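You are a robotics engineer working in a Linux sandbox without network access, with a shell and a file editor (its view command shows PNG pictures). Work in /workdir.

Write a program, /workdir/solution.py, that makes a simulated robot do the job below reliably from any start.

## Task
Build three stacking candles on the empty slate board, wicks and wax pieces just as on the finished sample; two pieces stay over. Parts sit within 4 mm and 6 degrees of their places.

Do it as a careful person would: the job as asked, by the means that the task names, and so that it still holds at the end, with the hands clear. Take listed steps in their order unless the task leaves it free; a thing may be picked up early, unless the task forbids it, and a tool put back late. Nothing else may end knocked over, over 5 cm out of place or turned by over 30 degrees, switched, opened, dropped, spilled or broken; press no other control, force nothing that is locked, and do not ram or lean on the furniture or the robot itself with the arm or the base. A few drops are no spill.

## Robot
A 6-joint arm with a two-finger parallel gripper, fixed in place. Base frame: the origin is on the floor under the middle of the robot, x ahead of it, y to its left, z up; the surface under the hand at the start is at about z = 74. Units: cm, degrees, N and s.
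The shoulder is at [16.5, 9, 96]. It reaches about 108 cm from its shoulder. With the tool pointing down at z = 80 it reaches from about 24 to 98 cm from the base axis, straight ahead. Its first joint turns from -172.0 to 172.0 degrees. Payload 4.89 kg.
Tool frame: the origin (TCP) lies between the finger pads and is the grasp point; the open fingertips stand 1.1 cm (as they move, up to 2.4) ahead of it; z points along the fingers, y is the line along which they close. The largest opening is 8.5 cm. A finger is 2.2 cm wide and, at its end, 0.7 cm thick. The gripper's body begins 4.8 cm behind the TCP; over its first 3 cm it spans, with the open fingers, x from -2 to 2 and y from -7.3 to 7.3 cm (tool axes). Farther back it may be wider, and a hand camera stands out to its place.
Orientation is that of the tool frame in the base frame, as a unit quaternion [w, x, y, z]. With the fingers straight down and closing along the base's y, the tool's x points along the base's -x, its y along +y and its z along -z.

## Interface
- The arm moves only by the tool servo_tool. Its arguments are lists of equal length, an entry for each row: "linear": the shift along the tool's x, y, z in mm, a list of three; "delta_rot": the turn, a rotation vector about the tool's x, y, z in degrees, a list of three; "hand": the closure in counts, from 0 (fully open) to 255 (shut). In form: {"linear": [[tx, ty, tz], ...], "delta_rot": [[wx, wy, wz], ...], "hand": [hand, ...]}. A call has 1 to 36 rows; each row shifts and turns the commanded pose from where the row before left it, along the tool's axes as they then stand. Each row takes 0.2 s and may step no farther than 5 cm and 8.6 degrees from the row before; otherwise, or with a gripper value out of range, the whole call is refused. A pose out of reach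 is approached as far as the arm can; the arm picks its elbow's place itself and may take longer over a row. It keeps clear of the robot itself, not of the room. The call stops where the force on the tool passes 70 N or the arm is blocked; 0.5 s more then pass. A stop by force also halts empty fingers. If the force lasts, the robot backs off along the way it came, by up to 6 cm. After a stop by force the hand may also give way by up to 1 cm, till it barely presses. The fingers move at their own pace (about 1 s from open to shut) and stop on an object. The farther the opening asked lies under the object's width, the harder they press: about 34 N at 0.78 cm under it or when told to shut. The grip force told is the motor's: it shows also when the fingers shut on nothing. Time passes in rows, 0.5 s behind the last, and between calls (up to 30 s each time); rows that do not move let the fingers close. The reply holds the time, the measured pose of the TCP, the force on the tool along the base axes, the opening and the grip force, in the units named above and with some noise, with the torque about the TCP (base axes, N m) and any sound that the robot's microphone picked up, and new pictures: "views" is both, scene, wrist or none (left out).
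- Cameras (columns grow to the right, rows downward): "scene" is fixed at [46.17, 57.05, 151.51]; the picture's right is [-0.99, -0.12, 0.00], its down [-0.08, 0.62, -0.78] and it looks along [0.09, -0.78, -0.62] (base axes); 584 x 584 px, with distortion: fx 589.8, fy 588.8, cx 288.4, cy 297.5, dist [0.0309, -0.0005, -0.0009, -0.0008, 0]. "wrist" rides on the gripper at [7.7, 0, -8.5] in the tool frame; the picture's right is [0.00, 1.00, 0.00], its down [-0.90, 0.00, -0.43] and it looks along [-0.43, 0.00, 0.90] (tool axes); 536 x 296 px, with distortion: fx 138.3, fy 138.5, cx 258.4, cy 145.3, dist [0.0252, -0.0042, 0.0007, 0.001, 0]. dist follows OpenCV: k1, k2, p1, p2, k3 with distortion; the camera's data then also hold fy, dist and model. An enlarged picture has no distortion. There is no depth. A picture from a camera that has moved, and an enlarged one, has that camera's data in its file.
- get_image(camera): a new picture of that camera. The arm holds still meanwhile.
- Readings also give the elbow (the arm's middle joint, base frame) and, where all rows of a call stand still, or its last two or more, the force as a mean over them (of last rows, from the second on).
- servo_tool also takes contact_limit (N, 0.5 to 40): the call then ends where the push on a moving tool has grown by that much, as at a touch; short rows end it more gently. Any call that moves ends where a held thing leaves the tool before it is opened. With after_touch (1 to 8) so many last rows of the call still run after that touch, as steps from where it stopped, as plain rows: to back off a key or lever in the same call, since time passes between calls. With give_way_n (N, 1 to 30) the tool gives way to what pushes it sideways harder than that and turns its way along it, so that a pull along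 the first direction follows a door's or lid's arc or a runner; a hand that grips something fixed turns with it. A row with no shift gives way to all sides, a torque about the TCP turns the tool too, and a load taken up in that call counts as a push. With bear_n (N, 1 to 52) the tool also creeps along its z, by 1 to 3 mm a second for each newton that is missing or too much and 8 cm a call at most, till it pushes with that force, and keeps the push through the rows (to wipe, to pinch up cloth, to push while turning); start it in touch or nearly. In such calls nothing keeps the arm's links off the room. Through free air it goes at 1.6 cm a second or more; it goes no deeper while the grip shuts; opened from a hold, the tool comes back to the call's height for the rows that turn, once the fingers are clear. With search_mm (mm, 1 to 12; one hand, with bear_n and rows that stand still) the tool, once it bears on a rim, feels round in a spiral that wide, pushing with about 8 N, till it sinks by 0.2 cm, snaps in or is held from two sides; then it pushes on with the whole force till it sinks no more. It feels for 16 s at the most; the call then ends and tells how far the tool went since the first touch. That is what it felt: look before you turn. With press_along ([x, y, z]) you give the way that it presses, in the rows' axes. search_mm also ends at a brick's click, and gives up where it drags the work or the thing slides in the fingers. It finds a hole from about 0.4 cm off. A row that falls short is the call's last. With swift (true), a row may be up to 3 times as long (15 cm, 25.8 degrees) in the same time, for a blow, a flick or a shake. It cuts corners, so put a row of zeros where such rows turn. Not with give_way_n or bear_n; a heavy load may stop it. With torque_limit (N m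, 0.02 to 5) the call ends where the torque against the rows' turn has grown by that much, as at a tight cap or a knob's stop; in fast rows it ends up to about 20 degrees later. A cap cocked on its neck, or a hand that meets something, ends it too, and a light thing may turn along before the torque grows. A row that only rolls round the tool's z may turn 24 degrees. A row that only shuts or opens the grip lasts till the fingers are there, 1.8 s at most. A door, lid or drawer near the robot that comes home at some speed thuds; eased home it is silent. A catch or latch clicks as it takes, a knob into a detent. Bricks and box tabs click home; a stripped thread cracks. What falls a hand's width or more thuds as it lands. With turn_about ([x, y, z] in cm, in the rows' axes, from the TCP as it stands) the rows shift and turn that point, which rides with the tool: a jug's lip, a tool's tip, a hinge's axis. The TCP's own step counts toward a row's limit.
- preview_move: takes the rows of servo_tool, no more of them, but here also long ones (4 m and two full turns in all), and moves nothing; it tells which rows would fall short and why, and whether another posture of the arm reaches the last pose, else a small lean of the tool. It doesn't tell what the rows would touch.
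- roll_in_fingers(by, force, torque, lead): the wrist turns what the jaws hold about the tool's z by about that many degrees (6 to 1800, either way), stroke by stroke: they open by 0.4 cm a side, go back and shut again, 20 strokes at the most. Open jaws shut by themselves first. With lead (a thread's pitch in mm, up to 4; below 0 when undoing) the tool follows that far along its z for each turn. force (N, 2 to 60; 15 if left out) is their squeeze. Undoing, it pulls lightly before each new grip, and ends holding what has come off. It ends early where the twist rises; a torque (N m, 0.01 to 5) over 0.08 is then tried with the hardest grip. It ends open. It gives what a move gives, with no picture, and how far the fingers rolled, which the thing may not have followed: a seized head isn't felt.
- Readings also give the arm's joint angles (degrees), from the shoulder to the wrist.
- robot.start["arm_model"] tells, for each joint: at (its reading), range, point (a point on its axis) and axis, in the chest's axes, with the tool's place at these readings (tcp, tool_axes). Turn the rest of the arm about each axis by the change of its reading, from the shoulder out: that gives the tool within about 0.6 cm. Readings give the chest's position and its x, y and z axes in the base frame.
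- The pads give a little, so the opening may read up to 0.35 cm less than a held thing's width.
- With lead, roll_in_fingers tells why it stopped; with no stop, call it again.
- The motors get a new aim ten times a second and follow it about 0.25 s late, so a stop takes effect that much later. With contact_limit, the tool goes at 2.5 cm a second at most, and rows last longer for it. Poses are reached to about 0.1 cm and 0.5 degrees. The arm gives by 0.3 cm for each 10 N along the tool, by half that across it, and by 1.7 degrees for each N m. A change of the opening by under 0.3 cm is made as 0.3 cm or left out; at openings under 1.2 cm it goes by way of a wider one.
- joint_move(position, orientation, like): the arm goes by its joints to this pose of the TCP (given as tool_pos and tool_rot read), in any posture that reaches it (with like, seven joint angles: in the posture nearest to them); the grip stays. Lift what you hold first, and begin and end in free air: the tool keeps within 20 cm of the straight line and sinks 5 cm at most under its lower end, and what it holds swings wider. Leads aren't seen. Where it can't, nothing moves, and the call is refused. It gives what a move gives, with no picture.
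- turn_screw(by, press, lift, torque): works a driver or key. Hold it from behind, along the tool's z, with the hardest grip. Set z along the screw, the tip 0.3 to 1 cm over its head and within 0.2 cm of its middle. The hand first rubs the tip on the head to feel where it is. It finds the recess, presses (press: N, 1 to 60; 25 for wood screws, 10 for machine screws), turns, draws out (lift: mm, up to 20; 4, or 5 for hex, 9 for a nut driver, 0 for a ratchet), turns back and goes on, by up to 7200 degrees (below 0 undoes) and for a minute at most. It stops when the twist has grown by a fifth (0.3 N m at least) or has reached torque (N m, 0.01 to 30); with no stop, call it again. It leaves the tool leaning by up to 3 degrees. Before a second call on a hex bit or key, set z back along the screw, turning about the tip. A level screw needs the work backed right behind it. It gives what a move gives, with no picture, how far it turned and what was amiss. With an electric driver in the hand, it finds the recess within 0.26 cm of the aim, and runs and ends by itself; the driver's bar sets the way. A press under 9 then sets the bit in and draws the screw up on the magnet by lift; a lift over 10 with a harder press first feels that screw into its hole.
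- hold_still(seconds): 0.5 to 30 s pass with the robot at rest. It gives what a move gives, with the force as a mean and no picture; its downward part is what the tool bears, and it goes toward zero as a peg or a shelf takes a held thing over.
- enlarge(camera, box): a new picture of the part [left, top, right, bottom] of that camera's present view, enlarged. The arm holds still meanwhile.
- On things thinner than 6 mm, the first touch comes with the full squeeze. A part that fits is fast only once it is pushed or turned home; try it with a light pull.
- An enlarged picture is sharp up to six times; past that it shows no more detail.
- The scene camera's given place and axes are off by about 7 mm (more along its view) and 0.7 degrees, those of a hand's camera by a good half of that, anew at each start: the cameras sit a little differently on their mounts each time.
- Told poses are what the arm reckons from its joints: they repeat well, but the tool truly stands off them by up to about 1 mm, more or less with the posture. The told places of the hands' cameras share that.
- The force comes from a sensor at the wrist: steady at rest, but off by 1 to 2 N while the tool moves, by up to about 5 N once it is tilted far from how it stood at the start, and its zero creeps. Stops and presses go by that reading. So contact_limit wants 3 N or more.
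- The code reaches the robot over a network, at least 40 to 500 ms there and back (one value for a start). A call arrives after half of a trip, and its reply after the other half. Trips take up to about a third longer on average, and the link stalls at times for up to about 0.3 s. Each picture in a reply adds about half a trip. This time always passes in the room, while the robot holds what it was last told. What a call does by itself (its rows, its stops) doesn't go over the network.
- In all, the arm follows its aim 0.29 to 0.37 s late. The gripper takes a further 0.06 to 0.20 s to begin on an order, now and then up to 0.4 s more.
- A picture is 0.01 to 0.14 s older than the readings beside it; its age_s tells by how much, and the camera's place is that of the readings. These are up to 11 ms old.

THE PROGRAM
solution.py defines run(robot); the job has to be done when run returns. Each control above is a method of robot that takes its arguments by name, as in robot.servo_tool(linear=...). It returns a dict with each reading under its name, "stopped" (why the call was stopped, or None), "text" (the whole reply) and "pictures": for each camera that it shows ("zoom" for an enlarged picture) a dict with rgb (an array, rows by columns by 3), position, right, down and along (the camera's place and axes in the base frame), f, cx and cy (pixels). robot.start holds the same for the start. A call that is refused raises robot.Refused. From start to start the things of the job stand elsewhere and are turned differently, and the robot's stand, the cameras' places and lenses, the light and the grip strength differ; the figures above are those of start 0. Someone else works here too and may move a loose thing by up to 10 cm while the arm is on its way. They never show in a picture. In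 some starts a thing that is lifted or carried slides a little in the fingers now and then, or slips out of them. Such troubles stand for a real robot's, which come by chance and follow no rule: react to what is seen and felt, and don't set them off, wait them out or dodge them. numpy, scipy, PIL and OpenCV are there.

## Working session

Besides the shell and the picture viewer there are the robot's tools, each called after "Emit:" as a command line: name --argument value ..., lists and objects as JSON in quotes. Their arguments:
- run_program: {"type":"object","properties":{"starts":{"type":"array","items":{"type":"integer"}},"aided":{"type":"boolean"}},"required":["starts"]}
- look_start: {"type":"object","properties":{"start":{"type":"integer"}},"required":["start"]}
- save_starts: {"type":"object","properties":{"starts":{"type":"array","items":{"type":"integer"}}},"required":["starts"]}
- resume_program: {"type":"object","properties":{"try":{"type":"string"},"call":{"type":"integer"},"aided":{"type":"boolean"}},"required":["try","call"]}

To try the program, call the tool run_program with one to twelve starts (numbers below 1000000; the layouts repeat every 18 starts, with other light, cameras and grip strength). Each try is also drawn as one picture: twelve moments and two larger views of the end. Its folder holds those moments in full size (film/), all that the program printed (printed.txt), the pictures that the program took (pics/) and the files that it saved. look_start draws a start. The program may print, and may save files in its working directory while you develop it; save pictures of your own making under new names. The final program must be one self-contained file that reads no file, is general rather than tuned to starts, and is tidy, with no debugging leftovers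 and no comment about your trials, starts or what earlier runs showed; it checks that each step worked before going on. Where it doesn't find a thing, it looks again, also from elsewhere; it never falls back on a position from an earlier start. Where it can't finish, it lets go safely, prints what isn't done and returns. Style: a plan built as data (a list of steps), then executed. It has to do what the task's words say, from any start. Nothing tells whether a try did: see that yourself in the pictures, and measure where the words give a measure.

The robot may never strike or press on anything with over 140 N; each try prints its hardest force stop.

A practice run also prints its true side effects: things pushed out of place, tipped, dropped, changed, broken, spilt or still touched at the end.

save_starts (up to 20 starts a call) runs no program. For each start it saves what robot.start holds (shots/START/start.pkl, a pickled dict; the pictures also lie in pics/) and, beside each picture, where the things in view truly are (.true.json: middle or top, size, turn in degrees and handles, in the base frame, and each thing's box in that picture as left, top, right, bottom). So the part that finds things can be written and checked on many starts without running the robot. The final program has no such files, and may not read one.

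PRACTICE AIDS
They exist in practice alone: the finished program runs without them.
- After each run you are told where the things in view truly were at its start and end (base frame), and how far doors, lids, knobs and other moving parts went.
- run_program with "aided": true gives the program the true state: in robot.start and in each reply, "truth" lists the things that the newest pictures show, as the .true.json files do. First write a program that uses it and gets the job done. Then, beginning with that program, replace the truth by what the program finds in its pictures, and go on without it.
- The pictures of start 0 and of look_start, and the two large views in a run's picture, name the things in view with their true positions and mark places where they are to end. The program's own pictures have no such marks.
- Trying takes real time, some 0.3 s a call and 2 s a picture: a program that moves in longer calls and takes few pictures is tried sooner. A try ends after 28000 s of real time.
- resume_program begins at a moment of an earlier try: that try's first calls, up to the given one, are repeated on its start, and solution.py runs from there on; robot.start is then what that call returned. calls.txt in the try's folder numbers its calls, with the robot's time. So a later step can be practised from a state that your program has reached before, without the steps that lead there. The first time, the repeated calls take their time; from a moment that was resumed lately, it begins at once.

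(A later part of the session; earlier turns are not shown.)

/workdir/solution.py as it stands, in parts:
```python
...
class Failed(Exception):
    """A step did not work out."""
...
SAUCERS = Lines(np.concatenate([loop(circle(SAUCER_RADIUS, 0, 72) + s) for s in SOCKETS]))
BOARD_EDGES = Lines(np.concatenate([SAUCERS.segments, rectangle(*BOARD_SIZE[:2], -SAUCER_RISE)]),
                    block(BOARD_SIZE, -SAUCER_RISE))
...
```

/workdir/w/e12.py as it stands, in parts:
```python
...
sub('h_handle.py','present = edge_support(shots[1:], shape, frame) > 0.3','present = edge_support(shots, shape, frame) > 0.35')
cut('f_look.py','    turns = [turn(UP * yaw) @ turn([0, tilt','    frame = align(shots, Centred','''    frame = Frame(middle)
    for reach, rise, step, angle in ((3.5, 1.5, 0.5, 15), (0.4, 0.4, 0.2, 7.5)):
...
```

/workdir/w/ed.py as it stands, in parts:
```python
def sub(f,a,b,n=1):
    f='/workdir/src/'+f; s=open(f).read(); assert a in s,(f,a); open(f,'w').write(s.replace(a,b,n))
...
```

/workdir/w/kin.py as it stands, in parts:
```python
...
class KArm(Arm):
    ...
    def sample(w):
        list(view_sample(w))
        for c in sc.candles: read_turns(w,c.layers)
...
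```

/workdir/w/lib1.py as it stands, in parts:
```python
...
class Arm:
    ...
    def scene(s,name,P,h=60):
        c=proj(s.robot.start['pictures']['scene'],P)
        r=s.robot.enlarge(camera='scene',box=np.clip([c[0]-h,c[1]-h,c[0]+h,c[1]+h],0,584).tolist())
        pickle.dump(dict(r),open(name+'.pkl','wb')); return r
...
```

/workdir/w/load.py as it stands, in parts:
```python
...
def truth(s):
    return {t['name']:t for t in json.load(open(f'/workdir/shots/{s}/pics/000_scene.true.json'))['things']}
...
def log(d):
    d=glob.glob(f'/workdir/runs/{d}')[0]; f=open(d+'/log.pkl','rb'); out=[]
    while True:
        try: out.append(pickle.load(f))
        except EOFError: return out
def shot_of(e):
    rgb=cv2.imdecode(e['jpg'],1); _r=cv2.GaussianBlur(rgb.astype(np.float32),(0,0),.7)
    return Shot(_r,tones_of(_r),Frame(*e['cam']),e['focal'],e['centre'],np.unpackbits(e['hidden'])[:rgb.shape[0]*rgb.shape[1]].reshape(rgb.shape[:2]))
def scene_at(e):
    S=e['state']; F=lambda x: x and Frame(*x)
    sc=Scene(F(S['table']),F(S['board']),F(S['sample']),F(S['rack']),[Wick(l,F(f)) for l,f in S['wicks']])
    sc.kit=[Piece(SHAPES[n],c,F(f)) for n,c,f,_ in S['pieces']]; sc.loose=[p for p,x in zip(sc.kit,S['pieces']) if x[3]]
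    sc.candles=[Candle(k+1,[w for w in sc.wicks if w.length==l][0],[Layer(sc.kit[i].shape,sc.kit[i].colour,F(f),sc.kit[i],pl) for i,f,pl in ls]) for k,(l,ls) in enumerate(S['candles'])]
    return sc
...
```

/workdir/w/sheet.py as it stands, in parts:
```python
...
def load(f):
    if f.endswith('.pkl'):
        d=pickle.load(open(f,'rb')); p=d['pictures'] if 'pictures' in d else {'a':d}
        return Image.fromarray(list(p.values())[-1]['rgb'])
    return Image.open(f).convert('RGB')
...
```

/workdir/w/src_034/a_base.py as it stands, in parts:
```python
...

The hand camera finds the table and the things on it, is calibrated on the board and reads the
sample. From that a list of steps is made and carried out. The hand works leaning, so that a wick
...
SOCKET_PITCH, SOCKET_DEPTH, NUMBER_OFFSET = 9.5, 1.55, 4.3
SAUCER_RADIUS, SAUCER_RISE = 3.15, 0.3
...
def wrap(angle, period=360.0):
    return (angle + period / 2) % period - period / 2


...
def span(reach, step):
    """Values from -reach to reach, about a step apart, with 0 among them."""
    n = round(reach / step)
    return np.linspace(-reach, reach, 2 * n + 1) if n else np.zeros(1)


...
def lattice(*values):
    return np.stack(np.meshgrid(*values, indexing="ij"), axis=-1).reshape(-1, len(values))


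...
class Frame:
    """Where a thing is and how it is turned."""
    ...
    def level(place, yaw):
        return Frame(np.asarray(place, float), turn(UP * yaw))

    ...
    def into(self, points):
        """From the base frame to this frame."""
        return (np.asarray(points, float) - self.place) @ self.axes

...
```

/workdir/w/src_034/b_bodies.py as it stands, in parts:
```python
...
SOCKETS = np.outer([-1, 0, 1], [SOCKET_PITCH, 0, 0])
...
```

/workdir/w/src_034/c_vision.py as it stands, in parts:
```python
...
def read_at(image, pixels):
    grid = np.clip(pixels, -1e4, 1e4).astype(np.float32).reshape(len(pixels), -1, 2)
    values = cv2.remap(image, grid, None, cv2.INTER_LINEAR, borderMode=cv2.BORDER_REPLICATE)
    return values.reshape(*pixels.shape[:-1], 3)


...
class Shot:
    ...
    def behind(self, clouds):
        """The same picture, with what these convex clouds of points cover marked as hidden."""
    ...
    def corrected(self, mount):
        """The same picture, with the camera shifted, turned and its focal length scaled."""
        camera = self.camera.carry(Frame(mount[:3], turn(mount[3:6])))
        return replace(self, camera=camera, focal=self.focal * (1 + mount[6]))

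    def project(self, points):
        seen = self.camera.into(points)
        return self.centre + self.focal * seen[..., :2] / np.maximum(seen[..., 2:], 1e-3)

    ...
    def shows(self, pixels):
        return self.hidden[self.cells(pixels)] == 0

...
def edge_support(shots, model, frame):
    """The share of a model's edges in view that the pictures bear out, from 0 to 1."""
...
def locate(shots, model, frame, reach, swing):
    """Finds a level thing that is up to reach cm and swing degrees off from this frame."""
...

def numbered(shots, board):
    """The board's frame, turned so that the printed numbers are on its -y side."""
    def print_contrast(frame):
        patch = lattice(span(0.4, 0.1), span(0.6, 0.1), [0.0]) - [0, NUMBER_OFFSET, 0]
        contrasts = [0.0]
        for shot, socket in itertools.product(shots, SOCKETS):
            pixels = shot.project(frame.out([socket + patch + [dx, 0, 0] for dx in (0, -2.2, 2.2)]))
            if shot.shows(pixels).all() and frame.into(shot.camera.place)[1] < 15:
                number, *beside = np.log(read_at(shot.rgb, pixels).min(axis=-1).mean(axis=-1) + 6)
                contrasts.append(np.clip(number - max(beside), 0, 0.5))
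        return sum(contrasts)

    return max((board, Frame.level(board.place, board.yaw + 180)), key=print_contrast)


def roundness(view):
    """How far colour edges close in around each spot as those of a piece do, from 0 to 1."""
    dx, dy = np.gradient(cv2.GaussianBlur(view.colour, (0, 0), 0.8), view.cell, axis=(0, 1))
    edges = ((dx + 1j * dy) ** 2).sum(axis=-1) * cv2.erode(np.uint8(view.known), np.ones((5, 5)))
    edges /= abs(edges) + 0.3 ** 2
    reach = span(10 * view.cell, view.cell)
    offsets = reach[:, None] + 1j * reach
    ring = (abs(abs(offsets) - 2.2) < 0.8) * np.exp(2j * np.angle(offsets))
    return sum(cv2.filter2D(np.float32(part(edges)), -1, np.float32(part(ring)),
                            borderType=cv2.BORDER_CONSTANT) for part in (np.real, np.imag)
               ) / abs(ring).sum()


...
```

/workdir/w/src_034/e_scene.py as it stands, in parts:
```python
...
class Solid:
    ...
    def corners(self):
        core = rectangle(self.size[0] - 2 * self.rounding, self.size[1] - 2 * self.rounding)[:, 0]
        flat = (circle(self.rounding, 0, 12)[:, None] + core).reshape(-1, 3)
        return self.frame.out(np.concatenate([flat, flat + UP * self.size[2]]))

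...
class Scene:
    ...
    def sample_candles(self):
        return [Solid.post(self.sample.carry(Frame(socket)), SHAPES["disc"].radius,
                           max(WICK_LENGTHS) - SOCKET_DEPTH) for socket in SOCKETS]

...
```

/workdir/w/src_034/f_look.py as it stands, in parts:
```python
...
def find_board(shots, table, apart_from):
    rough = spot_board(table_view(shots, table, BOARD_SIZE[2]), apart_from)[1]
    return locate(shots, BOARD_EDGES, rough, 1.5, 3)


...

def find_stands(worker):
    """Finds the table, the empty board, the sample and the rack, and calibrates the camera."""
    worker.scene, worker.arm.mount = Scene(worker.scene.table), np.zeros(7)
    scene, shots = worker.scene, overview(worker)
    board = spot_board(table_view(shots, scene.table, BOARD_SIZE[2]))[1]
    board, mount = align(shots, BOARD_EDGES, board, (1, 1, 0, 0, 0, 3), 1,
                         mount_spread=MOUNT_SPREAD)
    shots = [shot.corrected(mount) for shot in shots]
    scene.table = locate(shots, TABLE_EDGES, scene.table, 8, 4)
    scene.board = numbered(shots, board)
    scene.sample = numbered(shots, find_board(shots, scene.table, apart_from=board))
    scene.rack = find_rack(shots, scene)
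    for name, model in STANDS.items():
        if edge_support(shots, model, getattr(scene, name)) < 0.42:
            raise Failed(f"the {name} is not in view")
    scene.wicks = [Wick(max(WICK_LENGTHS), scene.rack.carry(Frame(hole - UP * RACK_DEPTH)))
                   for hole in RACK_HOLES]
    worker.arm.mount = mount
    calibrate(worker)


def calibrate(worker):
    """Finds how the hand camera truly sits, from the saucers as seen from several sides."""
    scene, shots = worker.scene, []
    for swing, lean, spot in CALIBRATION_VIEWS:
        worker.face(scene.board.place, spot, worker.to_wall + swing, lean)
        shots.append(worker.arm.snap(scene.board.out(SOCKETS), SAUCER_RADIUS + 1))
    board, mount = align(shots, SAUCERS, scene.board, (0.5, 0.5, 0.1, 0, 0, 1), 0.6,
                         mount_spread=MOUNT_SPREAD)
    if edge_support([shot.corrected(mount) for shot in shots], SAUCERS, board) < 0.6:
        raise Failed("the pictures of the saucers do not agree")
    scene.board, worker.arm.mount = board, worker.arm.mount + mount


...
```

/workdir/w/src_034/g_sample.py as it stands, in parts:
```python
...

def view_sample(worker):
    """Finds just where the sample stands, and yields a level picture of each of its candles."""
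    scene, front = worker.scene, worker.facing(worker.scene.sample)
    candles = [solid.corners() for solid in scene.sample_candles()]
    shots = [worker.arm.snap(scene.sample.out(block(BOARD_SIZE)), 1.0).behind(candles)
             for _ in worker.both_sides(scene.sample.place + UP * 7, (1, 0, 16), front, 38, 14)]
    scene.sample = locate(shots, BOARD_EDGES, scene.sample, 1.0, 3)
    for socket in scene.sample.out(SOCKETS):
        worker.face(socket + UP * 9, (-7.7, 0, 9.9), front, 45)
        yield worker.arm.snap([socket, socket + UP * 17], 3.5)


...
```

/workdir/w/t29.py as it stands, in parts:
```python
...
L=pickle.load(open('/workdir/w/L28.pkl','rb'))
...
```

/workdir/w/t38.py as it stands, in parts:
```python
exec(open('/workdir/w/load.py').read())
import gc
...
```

View /workdir/w/a.png

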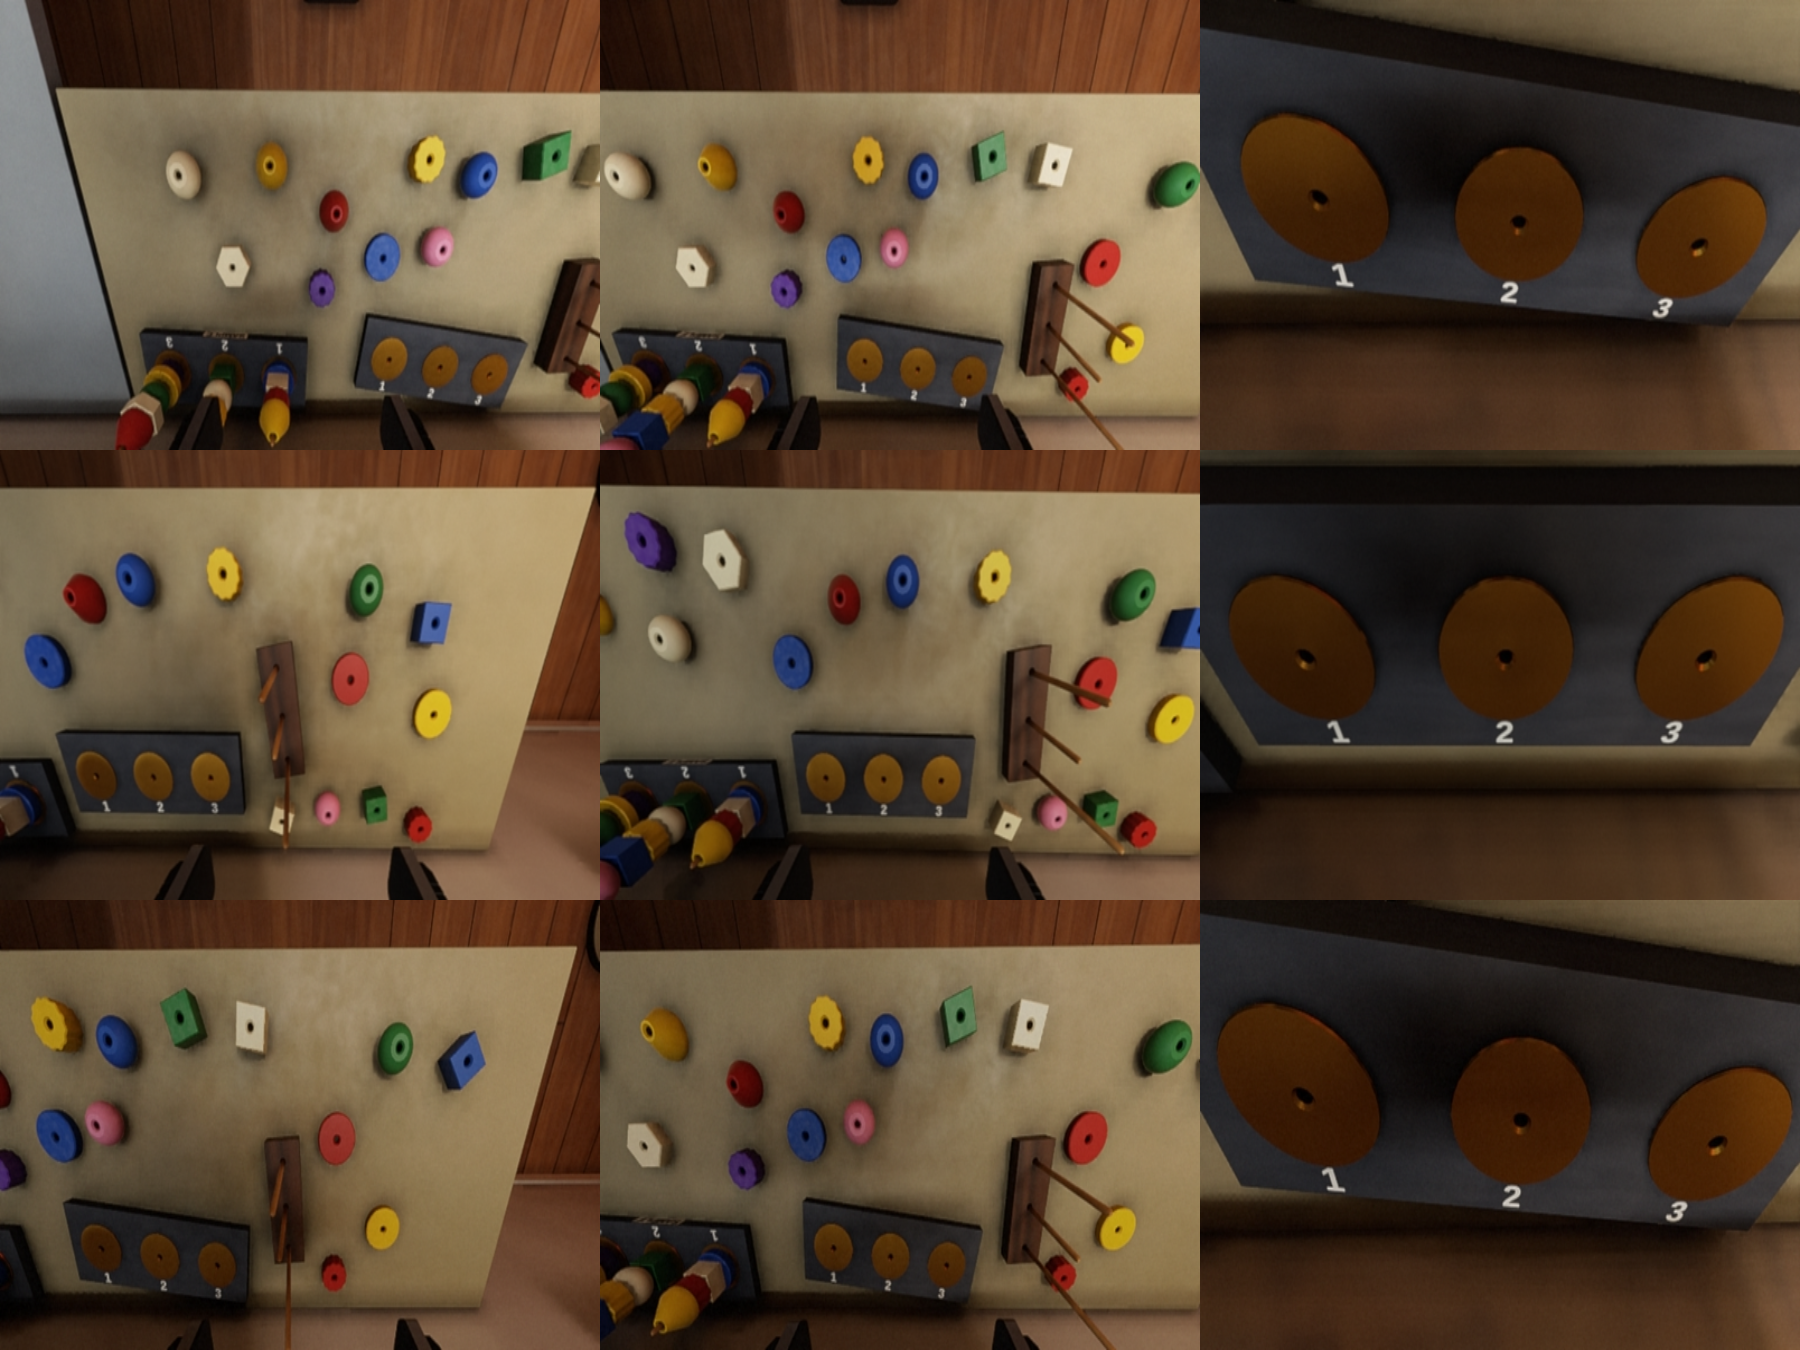

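```bash
cd /workdir && sed -n 1,125p src/c_vision.py; grep -n "def snap" -A32 src/d_arm.py; grep -n "def sample_candles" -A12 src/e_scene.py; grep -n "def move_stand" -A22 src/e_scene.py; ls runs/*/log.pkl | wc -l; head -30 runs/034_start9016/calls.txt | cut -c1-150
```

```text
# ------------------------------------------------------------------------------------ pictures

def read_at(image, pixels):
    grid = np.clip(pixels, -1e4, 1e4).astype(np.float32).reshape(len(pixels), -1, 2)
    values = cv2.remap(image, grid, None, cv2.INTER_LINEAR, borderMode=cv2.BORDER_REPLICATE)
    return values.reshape(*pixels.shape[:-1], 3)


def tones_of(rgb):
    """The picture with its shadows lifted, so that edges in them count as well."""
    return np.float32(20 * np.sqrt(rgb * 160 / max(np.percentile(rgb, 90), 60) + 12))


@dataclass
class Shot:
    """A picture and its camera, whose axes are the picture's right, down and along."""
    rgb: np.ndarray
    tones: np.ndarray
    camera: Frame
    focal: float
    centre: np.ndarray
    hidden: np.ndarray

    @staticmethod
    def of(picture):
        u, _, v = np.linalg.svd(np.stack([picture[k] for k in ("right", "down", "along")], axis=1))
        rgb = cv2.GaussianBlur(picture["rgb"].astype(np.float32), (0, 0), 0.7)
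        rim = np.pad(np.zeros(np.subtract(rgb.shape[:2], 6), np.uint8), 3, constant_values=1)
        return Shot(rgb, tones_of(rgb), Frame(np.array(picture["position"], float), u @ v),
                    picture["f"], np.array([picture["cx"], picture["cy"]]), rim)

    def behind(self, clouds):
        """The same picture, with what these convex clouds of points cover marked as hidden."""
        hidden = self.hidden.copy()
        for cloud in clouds:
            pixels = self.project(cloud[self.camera.into(cloud)[:, 2] > 0.3])
            if len(pixels):
                cv2.fillConvexPoly(hidden, cv2.convexHull(np.int32(np.rint(pixels))), 1)
        return replace(self, hidden=hidden)

    def behind_spheres(self, spheres):
        rims = unit(lattice([-1, 0, 1], [-1, 0, 1], [-1, 0, 1]))
        return self.behind(spheres[:, None, :3] + (spheres[:, None, 3:] + 0.15) * rims)

    def corrected(self, mount):
        """The same picture, with the camera shifted, turned and its focal length scaled."""
        camera = self.camera.carry(Frame(mount[:3], turn(mount[3:6])))
        return replace(self, camera=camera, focal=self.focal * (1 + mount[6]))

    def project(self, points):
        seen = self.camera.into(points)
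        return self.centre + self.focal * seen[..., :2] / np.maximum(seen[..., 2:], 1e-3)

    def cells(self, pixels):
        """The rows and columns of these pixels, or of the picture's rim where they lie beyond."""
        cells = np.clip(np.rint(pixels[..., ::-1]), 0, np.subtract(self.hidden.shape, 1))
        return tuple(np.moveaxis(cells.astype(int), -1, 0))

    def shows(self, pixels):
        return self.hidden[self.cells(pixels)] == 0

    def pixels_per_cm(self, place):
        return self.focal / max(self.camera.into(place)[2], 1.0)

    @cached_property
    def grain(self):
        """The usual strength of the edges that are only noise."""
        slopes = np.gradient(cv2.blur(self.tones, (1, 3)), axis=1)
        return float(np.median(np.linalg.norm(slopes, axis=2)))

    def gradients(self, blur):
        """The products xx, xy and yy of the colour gradient, per pixel."""
        image = cv2.GaussianBlur(self.tones, (0, 0), blur)
        dy, dx = np.gradient(image * blur, axis=(0, 1))
        return np.stack([(dx * dx).sum(-1), (dx * dy).sum(-1), (dy * dy).sum(-1)], axis=-1)


def trace(shot, segments, frame, count):
    """About count points along these segments of a thing, with their normals in the picture."""
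    ends = shot.project(frame.out(segments))
    lengths = np.linalg.norm(np.diff(shot.camera.into(frame.out(segments)), axis=1)[:, 0], axis=1)
    lengths *= np.sqrt(np.maximum(1e-4, 1 - (unit(np.diff(segments, axis=1)[:, 0]) * unit(
        frame.into(shot.camera.place) - segments[:, 0])).sum(-1) ** 2))
    total = np.cumsum(lengths)
    marks = (np.arange(count) + 0.5) / count * total[-1]
    index = np.searchsorted(total, marks)
    part = ((total[index] - marks) / lengths[index])[:, None]
    points = segments[index, 0] * part + segments[index, 1] * (1 - part)
    return points, unit(ends[index, 1] - ends[index, 0]) @ np.array([[0.0, -1.0], [1.0, 0.0]])


def visible_edges(shot, model, frame, count=240):
    return trace(shot, model.edges(frame.into(shot.camera.place)), frame, count)


def nearest_edges(shot, pixels, normals, reach):
    """How far along each normal the best colour edge lies, and how strong it is."""
    offsets = span(reach + 1, 0.5)
    line = pixels[:, None] + offsets[:, None] * normals[:, None]
    along = normals[:, None, ::-1] * [1.5, -1.5]
    colours = sum(read_at(shot.tones, line + k * along) for k in (-1, 0, 1)) / 3
    slope = np.linalg.norm(np.gradient(colours, 0.5, axis=1), axis=2)
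    peak = (slope[:, 1:-1] >= slope[:, :-2]) & (slope[:, 1:-1] > slope[:, 2:])
    merit = peak * np.sqrt(slope[:, 1:-1]) * np.exp(-0.5 * (offsets[1:-1] / reach) ** 2)
    best = merit.argmax(axis=1) + 1
    before, top, after = (slope[np.arange(len(best)), best + k] for k in (-1, 0, 1))
    fraction = np.clip(0.5 * (after - before) / (2 * top - before - after + 1e-6), -0.5, 0.5)
    return offsets[best] + 0.5 * fraction, top * (merit.max(axis=1) > 0) * shot.shows(pixels)


def edge_support(shots, model, frame):
    """The share of a model's edges in view that the pictures bear out, from 0 to 1."""
    shares = []
    for shot in shots:
        points, normals = visible_edges(shot, model, frame)
        pixels = shot.project(frame.out(points))
        slack = max(0.8, 0.035 * shot.pixels_per_cm(frame.place))
        offset, strength = nearest_edges(shot, pixels, normals, 2.5 * slack)
        power = np.maximum(strength - 2 * shot.grain, 0) ** 2
        share = power / (power + 4) * np.exp(-0.5 * (offset / slack) ** 2)
        shares.append(share[shot.shows(pixels)])
    shares = np.concatenate(shares)
    return float(shares.sum() / max(len(shares), 100))


143:    def snap(self, points, margin):
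144-        """An enlarged picture of these points and of what lies within the margin around them."""
145-        view = replace(self.whole_view, camera=self.tool.carry(self.lens))
146-        around = margin * np.concatenate([np.eye(3), -np.eye(3)])
147-        pixels = view.project(np.reshape(points, (-1, 1, 3)) + around)
148-        low, high = pixels.min(axis=(0, 1)), pixels.max(axis=(0, 1))
149-        size = np.array(view.rgb.shape[1::-1], float)
150-        half = size / 2 * np.clip(max((high - low) / size), 1 / 6, 1)
151-        middle = np.clip((low + high) / 2, half, size - half)
152-        box = np.clip([*(middle - half), *(middle + half)], 0, [*size, *size])
153-        shot = Shot.of(self.robot.enlarge(camera="wrist", box=box.tolist())["pictures"]["zoom"])
154-        shot.camera.place = self.tool.place + shot.camera.axes @ self.lens.axes.T @ self.lens.place
155-        fingers = carried(self.tool, finger_spheres(self.opening))
156-        return shot.corrected(self.mount).behind_spheres(fingers)
155:    def sample_candles(self):
156-        return [Solid.post(self.sample.carry(Frame(socket)), SHAPES["disc"].radius,
157-                           max(WICK_LENGTHS) - SOCKET_DEPTH) for socket in SOCKETS]
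158-
159-    def stands(self):
160-        return [Solid.under(self.board, BOARD_SIZE), Solid.under(self.rack, RACK_SIZE),
161-                Solid.under(self.sample, BOARD_SIZE), *self.sample_candles()]
162-
163-    def solids(self, without=()):
164-        if not self.wicks:
165-            return [*self.room(), Solid(self.table, (*TABLE_SIZE, max(WICK_LENGTHS) + 2))]
166-        return [*self.room(), *self.stands(), *[t.solid for t in self.things if t not in without]]
167-
168:    def move_stand(self, name, frame):
169-        """Notes where a board or the rack now is. What stands on it has gone along."""
170-        old, size = getattr(self, name), RACK_SIZE if name == "rack" else BOARD_SIZE
171-        for thing in self.things:
172-            if within(*old.into(thing.frame.place)[:2], size):
173-                thing.frame = frame.carry(old.relative(thing.frame))
174-        setattr(self, name, frame)
175-
176-
177-@dataclass
178-class Room:
179-    """Tells where the hand, with this opening and this load, stays clear of these solids."""
180-    solids: list
181-    shoulder: np.ndarray
182-    opening: float
183-    load: np.ndarray = field(default_factory=lambda: np.zeros((0, 4)))
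184-    swing_limit: float = SWING_LIMIT
185-
186-    def clearance(self, poses):
187-        """The least distance to anything, up to 3 cm, at each pose; -inf where out of reach."""
188-        poses = np.reshape(poses, (-1, 5))
189-        tools = [tool_frame(pose) for pose in poses]
190-        hand = np.concatenate([finger_spheres(self.opening), HAND_SPHERES, self.load])
90
1 1.3 s servo_tool
2 4.9 s servo_tool
3 5.0 s enlarge
4 7.6 s servo_tool
5 7.7 s enlarge
6 10.3 s servo_tool
7 10.4 s enlarge
8 13.1 s servo_tool
9 13.2 s enlarge
10 15.8 s servo_tool
11 15.9 s enlarge
12 23.2 s servo_tool
13 23.2 s enlarge
14 25.1 s servo_tool
15 25.2 s enlarge
16 27.6 s servo_tool
17 27.7 s enlarge
18 29.8 s servo_tool
19 29.8 s enlarge
20 31.3 s servo_tool
21 31.4 s enlarge
22 34.2 s servo_tool
23 34.3 s enlarge
24 36.1 s servo_tool
25 36.2 s enlarge
26 37.5 s servo_tool
27 41.1 s servo_tool
28 41.2 s enlarge
29 43.8 s servo_tool
30 43.9 s enlarge
```

```bash
cd /workdir && cat > w/t41.py <<'EOF'
exec(open('/workdir/w/load.py').read())
def contrasts(shots,frame,old=False):
    patch = lattice(span(0.4, 0.1), span(0.6, 0.1), [0.0]) - [0, NUMBER_OFFSET, 0 if old else SAUCER_RISE]
    out=[]
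    for shot, socket in itertools.product(shots, SOCKETS):
        pixels = shot.project(frame.out([socket + patch + [dx, 0, 0] for dx in (0, -2.2, 2.2)]))
        if shot.shows(pixels).all() and (not old or frame.into(shot.camera.place)[1] < 15):
            number, *beside = np.log(read_at(shot.rgb, pixels).min(axis=-1).mean(axis=-1) + 6)
            out.append(number-max(beside))
    return np.array(out)
def f(c): return '%2d %5.2f'%(len(c),np.median(c) if len(c) else np.nan)
for d in sorted(glob.glob('/workdir/runs/0[23]*/log.pkl')):
    fh=open(d,'rb'); O=[];C=[];V=[];last=None
    try:
      while True:
        e=pickle.load(fh)
        if 'state' not in e: break
        if 'calibrate' in e['by'][:2]: C.append(e)
        elif 'find_stands' in e['by'][:3]: O.append(e)
        elif 'view_sample' in e['by'][:2]: V.append(e)
        elif V: break
    except EOFError: pass
    if len(V)<3 or len(C)<7: continue
    sc=scene_at(V[-1]); cand=[s.corners() for s in sc.sample_candles()]
    def sides(b):
        y=sc.table.yaw+wrap(b.yaw-sc.table.yaw,180); return Frame.level(b.place,y),Frame.level(b.place,y+180)
    dm=V[0]['state']['mount']-C[-1]['state']['mount']
    o=[shot_of(e).corrected(V[0]['state']['mount']) for e in O[-5:]]; c=[shot_of(e).corrected(dm) for e in C[-7:]]; v=[shot_of(e).behind(cand) for e in V[-5:-3]]
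    n=d.split('/')[3]
    print('%-14s L%-2d'%(n,int(n[9:])%18),'flip' if abs(wrap(sc.board.yaw-sc.table.yaw))>90 else '    ','old',*[f(contrasts(o,s,True)) for s in sides(sc.board)],'| cal',*[f(contrasts(c,s)) for s in sides(sc.board)],'| sample',*[f(contrasts(v,s)) for s in sides(sc.sample)],flush=True)
EOF
time python w/t41.py
```

```text
020_start10    L10      old 11  0.65 12 -0.03 | cal 13  0.72 15 -0.04 | sample  6  0.85  0   nan
020_start7     L7       old 11  0.71 13 -0.04 | cal 14  0.75 15 -0.07 | sample  6  0.97  0   nan
021_start3006  L0       old 11  0.72 12 -0.03 | cal 13  0.77 15 -0.05 | sample  6  0.84  0   nan
021_start3007  L1       old 11  0.69  9 -0.03 | cal 12  0.70 15 -0.06 | sample  6  0.86  0   nan
021_start3009  L3       old 11  0.72 12 -0.03 | cal 13  0.73 15 -0.05 | sample  6  0.80  0   nan
021_start3010  L4       old 11  0.68 11 -0.04 | cal 14  0.68 15 -0.05 | sample  6  0.87  0   nan
021_start3011  L5       old 12 -0.04  0   nan | cal 11 -0.06 15  0.87 | sample  6  0.87  0   nan
021_start3012  L6       old 11  0.79 13 -0.05 | cal 15  0.77 16 -0.05 | sample  6  0.90  0   nan
021_start3013  L7       old 11  0.77 13 -0.03 | cal 15  0.73 15 -0.06 | sample  6  0.82  0   nan
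021_start3014  L8       old 11  0.64  9 -0.04 | cal 15  0.68 15 -0.06 | sample  6  0.78  0   nan
025_start4000  L4       old 11  0.65 12 -0.04 | cal 12  0.71 15 -0.05 | sample  6  0.84  0   nan
025_start4001  L5       old 12 -0.04  0   nan | cal 12 -0.07 15  0.85 | sample  6  0.83  0   nan
025_start4003  L7       old 11  0.72 12 -0.03 | cal 13  0.73 15 -0.05 | sample  6  0.83  0   nan
025_start4004  L8       old 12  0.71  9 -0.02 | cal 14  0.72 15 -0.07 | sample  6  0.84  0   nan
025_start4005  L9  flip old 11 -0.02  5  0.66 | cal 13 -0.05 15  0.88 | sample  6  0.91  0   nan
025_start4006  L10      old 11  0.67 11 -0.02 | cal 13  0.70 15 -0.03 | sample  6  0.82  0   nan
025_start4007  L11 flip old 13 -0.06  2  0.64 | cal 14 -0.05 17  0.93 | sample  6  0.87  0   nan
025_start4008  L12      old 11  0.63 13 -0.03 | cal 14  0.66 15 -0.07 | sample  6  0.74  0   nan
025_start4009  L13      old 11  0.73 11 -0.03 | cal 12  0.77 15 -0.04 | sample  6  0.82  0   nan
026_start1     L1       old 11  0.67  9 -0.03 | cal 14  0.74 15 -0.05 | sample  6  0.86  0   nan
027_start2     L2       old 11  0.76 12 -0.03 | cal 11  0.73 15 -0.06 | sample  6  0.78  0   nan
028_start2     L2       old 11  0.72 12 -0.03 | cal 11  0.73 15 -0.07 | sample  6  0.78  0   nan
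029_start9     L9  flip old 12 -0.05  8  0.71 | cal 14 -0.05 15  0.83 | sample  6  0.72  0   nan
030_start6008  L14      old 12  0.66 11 -0.04 | cal 16  0.72 15 -0.05 | sample  6  0.76  0   nan
030_start6009  L15      old 11  0.69 11 -0.04 | cal 15  0.74 15 -0.05 | sample  6  0.82  0   nan
030_start6010  L16 flip old 13 -0.04  2  0.68 | cal 13 -0.08 19  0.88 | sample  6  0.77  0   nan
030_start6011  L17      old 10  0.68 10 -0.03 | cal 12  0.70 15 -0.05 | sample  6  0.76  0   nan
030_start6012  L0       old 11  0.64 12 -0.03 | cal 13  0.74 15 -0.05 | sample  6  0.81  0   nan
030_start6013  L1       old 11  0.71  9 -0.03 | cal 14  0.74 16 -0.03 | sample  6  0.86  0   nan
030_start6014  L2       old 11  0.74 12 -0.05 | cal 12  0.80 15 -0.05 | sample  6  0.86  0   nan
030_start6015  L3       old 11  0.66 12 -0.04 | cal 12  0.74 15 -0.05 | sample  6  0.83  0   nan
030_start6016  L4       old 11  0.70 12 -0.04 | cal 12  0.70 15 -0.04 | sample  6  0.85  0   nan
030_start6017  L5       old 12 -0.04  0   nan | cal 13 -0.04 15  0.93 | sample  6  0.86  0   nan
031_start6018  L6       old 11  0.74 13 -0.02 | cal 14  0.77 15 -0.07 | sample  6  0.90  0   nan
031_start6019  L7       old 11  0.72 12 -0.03 | cal 11  0.78 15 -0.05 | sample  6  0.83  0   nan
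031_start6020  L8       old 11  0.72 11 -0.03 | cal 13  0.72 15 -0.07 | sample  6  0.83  0   nan
031_start6021  L9  flip old 12 -0.04  5  0.69 | cal 13 -0.04 15  0.87 | sample  6  0.78  0   nan
031_start6022  L10      old 10  0.69 12 -0.01 | cal 11  0.71 15 -0.05 | sample  6  0.78  0   nan
031_start6023  L11 flip old 12 -0.06  2  0.33 | cal 12 -0.09 17  0.90 | sample  6  0.83  0   nan
031_start6024  L12      old 11  0.65 11 -0.03 | cal 14  0.70 15 -0.05 | sample  6  0.80  0   nan
031_start6025  L13      old 11  0.65 13 -0.03 | cal 15  0.67 15 -0.03 | sample  6  0.74  0   nan
033_start8015  L5  flip old 12 -0.06  0   nan | cal 15 -0.04 15  0.92 | sample  6  0.93  0   nan
033_start8019  L9  flip old 12 -0.04  8  0.76 | cal 13 -0.05 15  0.90 | sample  6  0.96  0   nan
033_start8021  L11 flip old 12 -0.06  2  0.42 | cal 13 -0.05 18  0.95 | sample  6  0.95  0   nan
033_start8023  L13      old 11  0.64 11 -0.03 | cal 14  0.71 15 -0.06 | sample  6  0.91  0   nan
033_start8026  L16 flip old 13 -0.03  2  0.71 | cal 13 -0.08 17  0.90 | sample  6  0.90  0   nan
real	0m9.789s
user	0m8.222s
sys	0m0.862s
```

```bash
cd /workdir && python - <<'EOF'
exec(open('w/ed.py').read())
s=open('src/c_vision.py').read()
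a=s.index('def numbered(shots, board):'); b=s.index('def roundness(view):')
s=s[:a]+'''def shows_numbers(shots, board):
    """Above 0 if a board's -y side bears numbers, below 0 if it is blank, and 0 if it is hidden."""
    patch = lattice(span(0.4, 0.1), span(0.6, 0.1) - NUMBER_OFFSET, [-SAUCER_RISE])
    contrasts = []
    for shot, socket in itertools.product(shots, SOCKETS):
        pixels = shot.project(board.out([socket + patch + [dx, 0, 0] for dx in (0, -2.2, 2.2)]))
        if shot.shows(pixels).all():
            number, *beside = np.log(read_at(shot.rgb, pixels).min(axis=-1).mean(axis=-1) + 6)
            contrasts.append(number - max(beside))
    return np.median(contrasts) - 0.3 if contrasts else 0.0


def numbered(shots, board):
    """The board's frame, turned so that the printed numbers are on its -y side."""
    reverse = Frame.level(board.place, board.yaw + 180)
    lead = shows_numbers(shots, board) - shows_numbers(shots, reverse)
    if abs(lead) < 0.15:
        raise Failed("the numbers on a board cannot be made out")
    return board if lead > 0 else reverse


'''+s[b:]
open('src/c_vision.py','w').write(s)
sub('f_look.py','''    scene.board = numbered(shots, board)
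    scene.sample = numbered(shots, find_board(shots, scene.table, apart_from=board))
''','''    scene.board, scene.sample = board, find_board(shots, scene.table, apart_from=board)
''')
sub('f_look.py','''    if edge_support([shot.corrected(mount) for shot in shots], SAUCERS, board) < 0.6:
        raise Failed("the pictures of the saucers do not agree")
    scene.board, worker.arm.mount = board, worker.arm.mount + mount
''','''    shots = [shot.corrected(mount) for shot in shots]
    if edge_support(shots, SAUCERS, board) < 0.6:
        raise Failed("the pictures of the saucers do not agree")
    scene.board, worker.arm.mount = numbered(shots, board), worker.arm.mount + mount
''')
sub('f_look.py','''"""Finds how the hand camera truly sits, from the saucers as seen from several sides."""''',
'''"""Views the board from several sides, for its numbers and for how the hand camera sits."""''')
sub('g_sample.py','scene.sample = locate(shots, BOARD_EDGES, scene.sample, 1.0, 3)','scene.sample = numbered(shots, locate(shots, BOARD_EDGES, scene.sample, 1.0, 3))')
EOF
w/build.sh; awk 'length>100' solution.py; python w/unused.py
cat > w/t42.py <<'EOF'
exec(open('/workdir/w/load.py').read())
FLIP={5,9,11,16}; bad=0; L=[]
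for d in sorted(glob.glob('/workdir/runs/0[23]*/log.pkl')):
    fh=open(d,'rb'); C=[];V=[]
    try:
      while True:
        e=pickle.load(fh)
        if 'state' not in e: break
        if 'calibrate' in e['by'][:2]: C.append(e)
        elif 'view_sample' in e['by'][:2]: V.append(e)
        elif V: break
    except EOFError: pass
    if len(V)<3 or len(C)<7: continue
    sc=scene_at(V[-1]); cand=[s.corners() for s in sc.sample_candles()]
    dm=V[0]['state']['mount']-C[-1]['state']['mount']
    c=[shot_of(e).corrected(dm) for e in C[-7:]]; v=[shot_of(e).behind(cand) for e in V[-5:-3]]
    lay=int(d.split('/')[3][9:])%18
    for k in (0,180):
        b=numbered(c,Frame.level(sc.board.place,sc.board.yaw+k)); s=numbered(v,Frame.level(sc.sample.place,sc.sample.yaw+k))
        ok=(abs(wrap(b.yaw-sc.table.yaw))>90)==(lay in FLIP) and abs(wrap(s.yaw-sc.table.yaw))<90; bad+=not ok
    L.append((shows_numbers(c,b),shows_numbers(v,s)))
print(len(L),'bad',bad,np.min(L,0))
for s in range(18): t=truth(s).get('slate candle board'); print(s,t and t.get('turn',t),end='; ')
EOF
python w/t42.py | cut -c1-1500
```

```text
2176 solution.py
unused globals ['run']
46 bad 0 [0.36 0.42]
0 {'name': 'slate candle board', 'centre': [49.7, -37.0, 75.2], 'size': [29.0, 10.4, 2.4], 'yaw': -135.0, 'tilt': 0, 'foot_top_z': [74.0, 76.4], 'box': [251, 259, 391, 346]}; 1 {'name': 'slate candle board', 'centre': [60.3, -54.6, 75.2], 'size': [29.0, 10.4, 2.4], 'yaw': -135.0, 'tilt': 0, 'foot_top_z': [74.0, 76.4], 'box': [214, 271, 349, 328]}; 2 {'name': 'slate candle board', 'centre': [51.0, -43.8, 75.2], 'size': [29.0, 10.4, 2.4], 'yaw': -136.0, 'tilt': 0, 'foot_top_z': [74.0, 76.4], 'box': [213, 219, 348, 297]}; 3 {'name': 'slate candle board', 'centre': [52.7, -41.5, 75.2], 'size': [29.0, 10.4, 2.4], 'yaw':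 -134.0, 'tilt': 0, 'foot_top_z': [74.0, 76.4], 'box': [214, 233, 344, 303]}; 4 {'name': 'slate candle board', 'centre': [64.1, -35.6, 75.2], 'size': [29.0, 10.4, 2.4], 'yaw': -133.0, 'tilt': 0, 'foot_top_z': [74.0, 76.4], 'box': [229, 246, 372, 323]}; 5 {'name': 'slate candle board', 'centre': [56.1, -61.3, 75.2], 'size': [29.0, 10.4, 2.4], 'yaw': 45.0, 'tilt': 0, 'foot_top_z': [74.0, 76.4], 'box': [252, 250, 386, 356]}; 6 {'name': 'slate candle board', 'centre': [54.0, -41.2, 75.2], 'size': [29.0, 10.4, 2.4], 'yaw': -135.0, 'tilt': 0, 'foot_top_z': [74.0, 76.4], 'box': [254, 237, 374, 350]}; 7 {'name': 'slate candle board', 'centre': [49.7, -37.0, 75.2], 'size': [29.0, 10.4, 2.4], 'yaw': -135.0, 'tilt': 0, 'foot_top_z': [74.0, 76.4], 'box': [226, 222, 358, 340]}; 8 {'name': 'slate candle board', 'centre': [61.8, -56.0, 75.2], 'size': [29.0, 10.4, 2.4], 'yaw': -132
```

```bash
cd /workdir && cat > w/check.py <<'EOF'
"""stdin: lines 'START: name middle [x, y, z], turned T degrees; ...' (true end state)."""
import sys,re,numpy as np
C=[('short wooden wick',['blue wax disc','cream wax cube','red ribbed wax drum','yellow wax cone'],[77.2,79.7,82.8,86.0],81.9),
   ('long wooden wick',['green wax cube','cream wax ball','yellow ribbed wax drum','blue wax cube','pink wax ball'],[78.1,81.7,85.0,88.1,91.7],84.8),
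   ('medium wooden wick',['purple ribbed wax drum','yellow wax disc','green wax ball','cream wax hexagon','red wax cone'],[77.8,80.0,82.7,85.7,88.6],83.25)]
W={}
for k,(w,ps,zs,zw) in enumerate(C):
    for n,z in zip([w]+ps,[zw]+zs): W[n]=(k-1,z)
for l in sys.stdin:
    if ':' not in l: continue
    T={n.strip():(np.array(eval(p)),float(t)) for n,p,t in re.findall(r'([a-z ]+) middle (\[.*?\]), turned (\S+) deg',l)}
    b,y=T.pop('slate candle board'); u=np.array([np.cos(np.radians(y)),np.sin(np.radians(y))]); D=[];A=[]
    for n,(p,t) in T.items():
        if n not in W: continue
        k,z=W[n]; D.append((np.linalg.norm([*(p[:2]-b[:2]-9.5*k*u),p[2]-z]),n))
        per=90 if 'cube' in n else 30 if 'drum' in n else 60 if 'hex' in n else 0
        if per: A.append((abs((t-y-45*('cube' in n)+per/2)%per-per/2),n))
    print(l.split(':')[0],'OK ' if max(D)[0]<=.4 and max(A)[0]<=6 else 'BAD','worst %.2f cm (%s), %.0f deg (%s)'%(*max(D),*max(A)),'| unlisted:',[n for n in W if n not in T])
EOF
cp solution.py w/final_035.py; md5sum solution.py
```

```text
3e38afa1b499458aeeba08f8219f5495  solution.py
```

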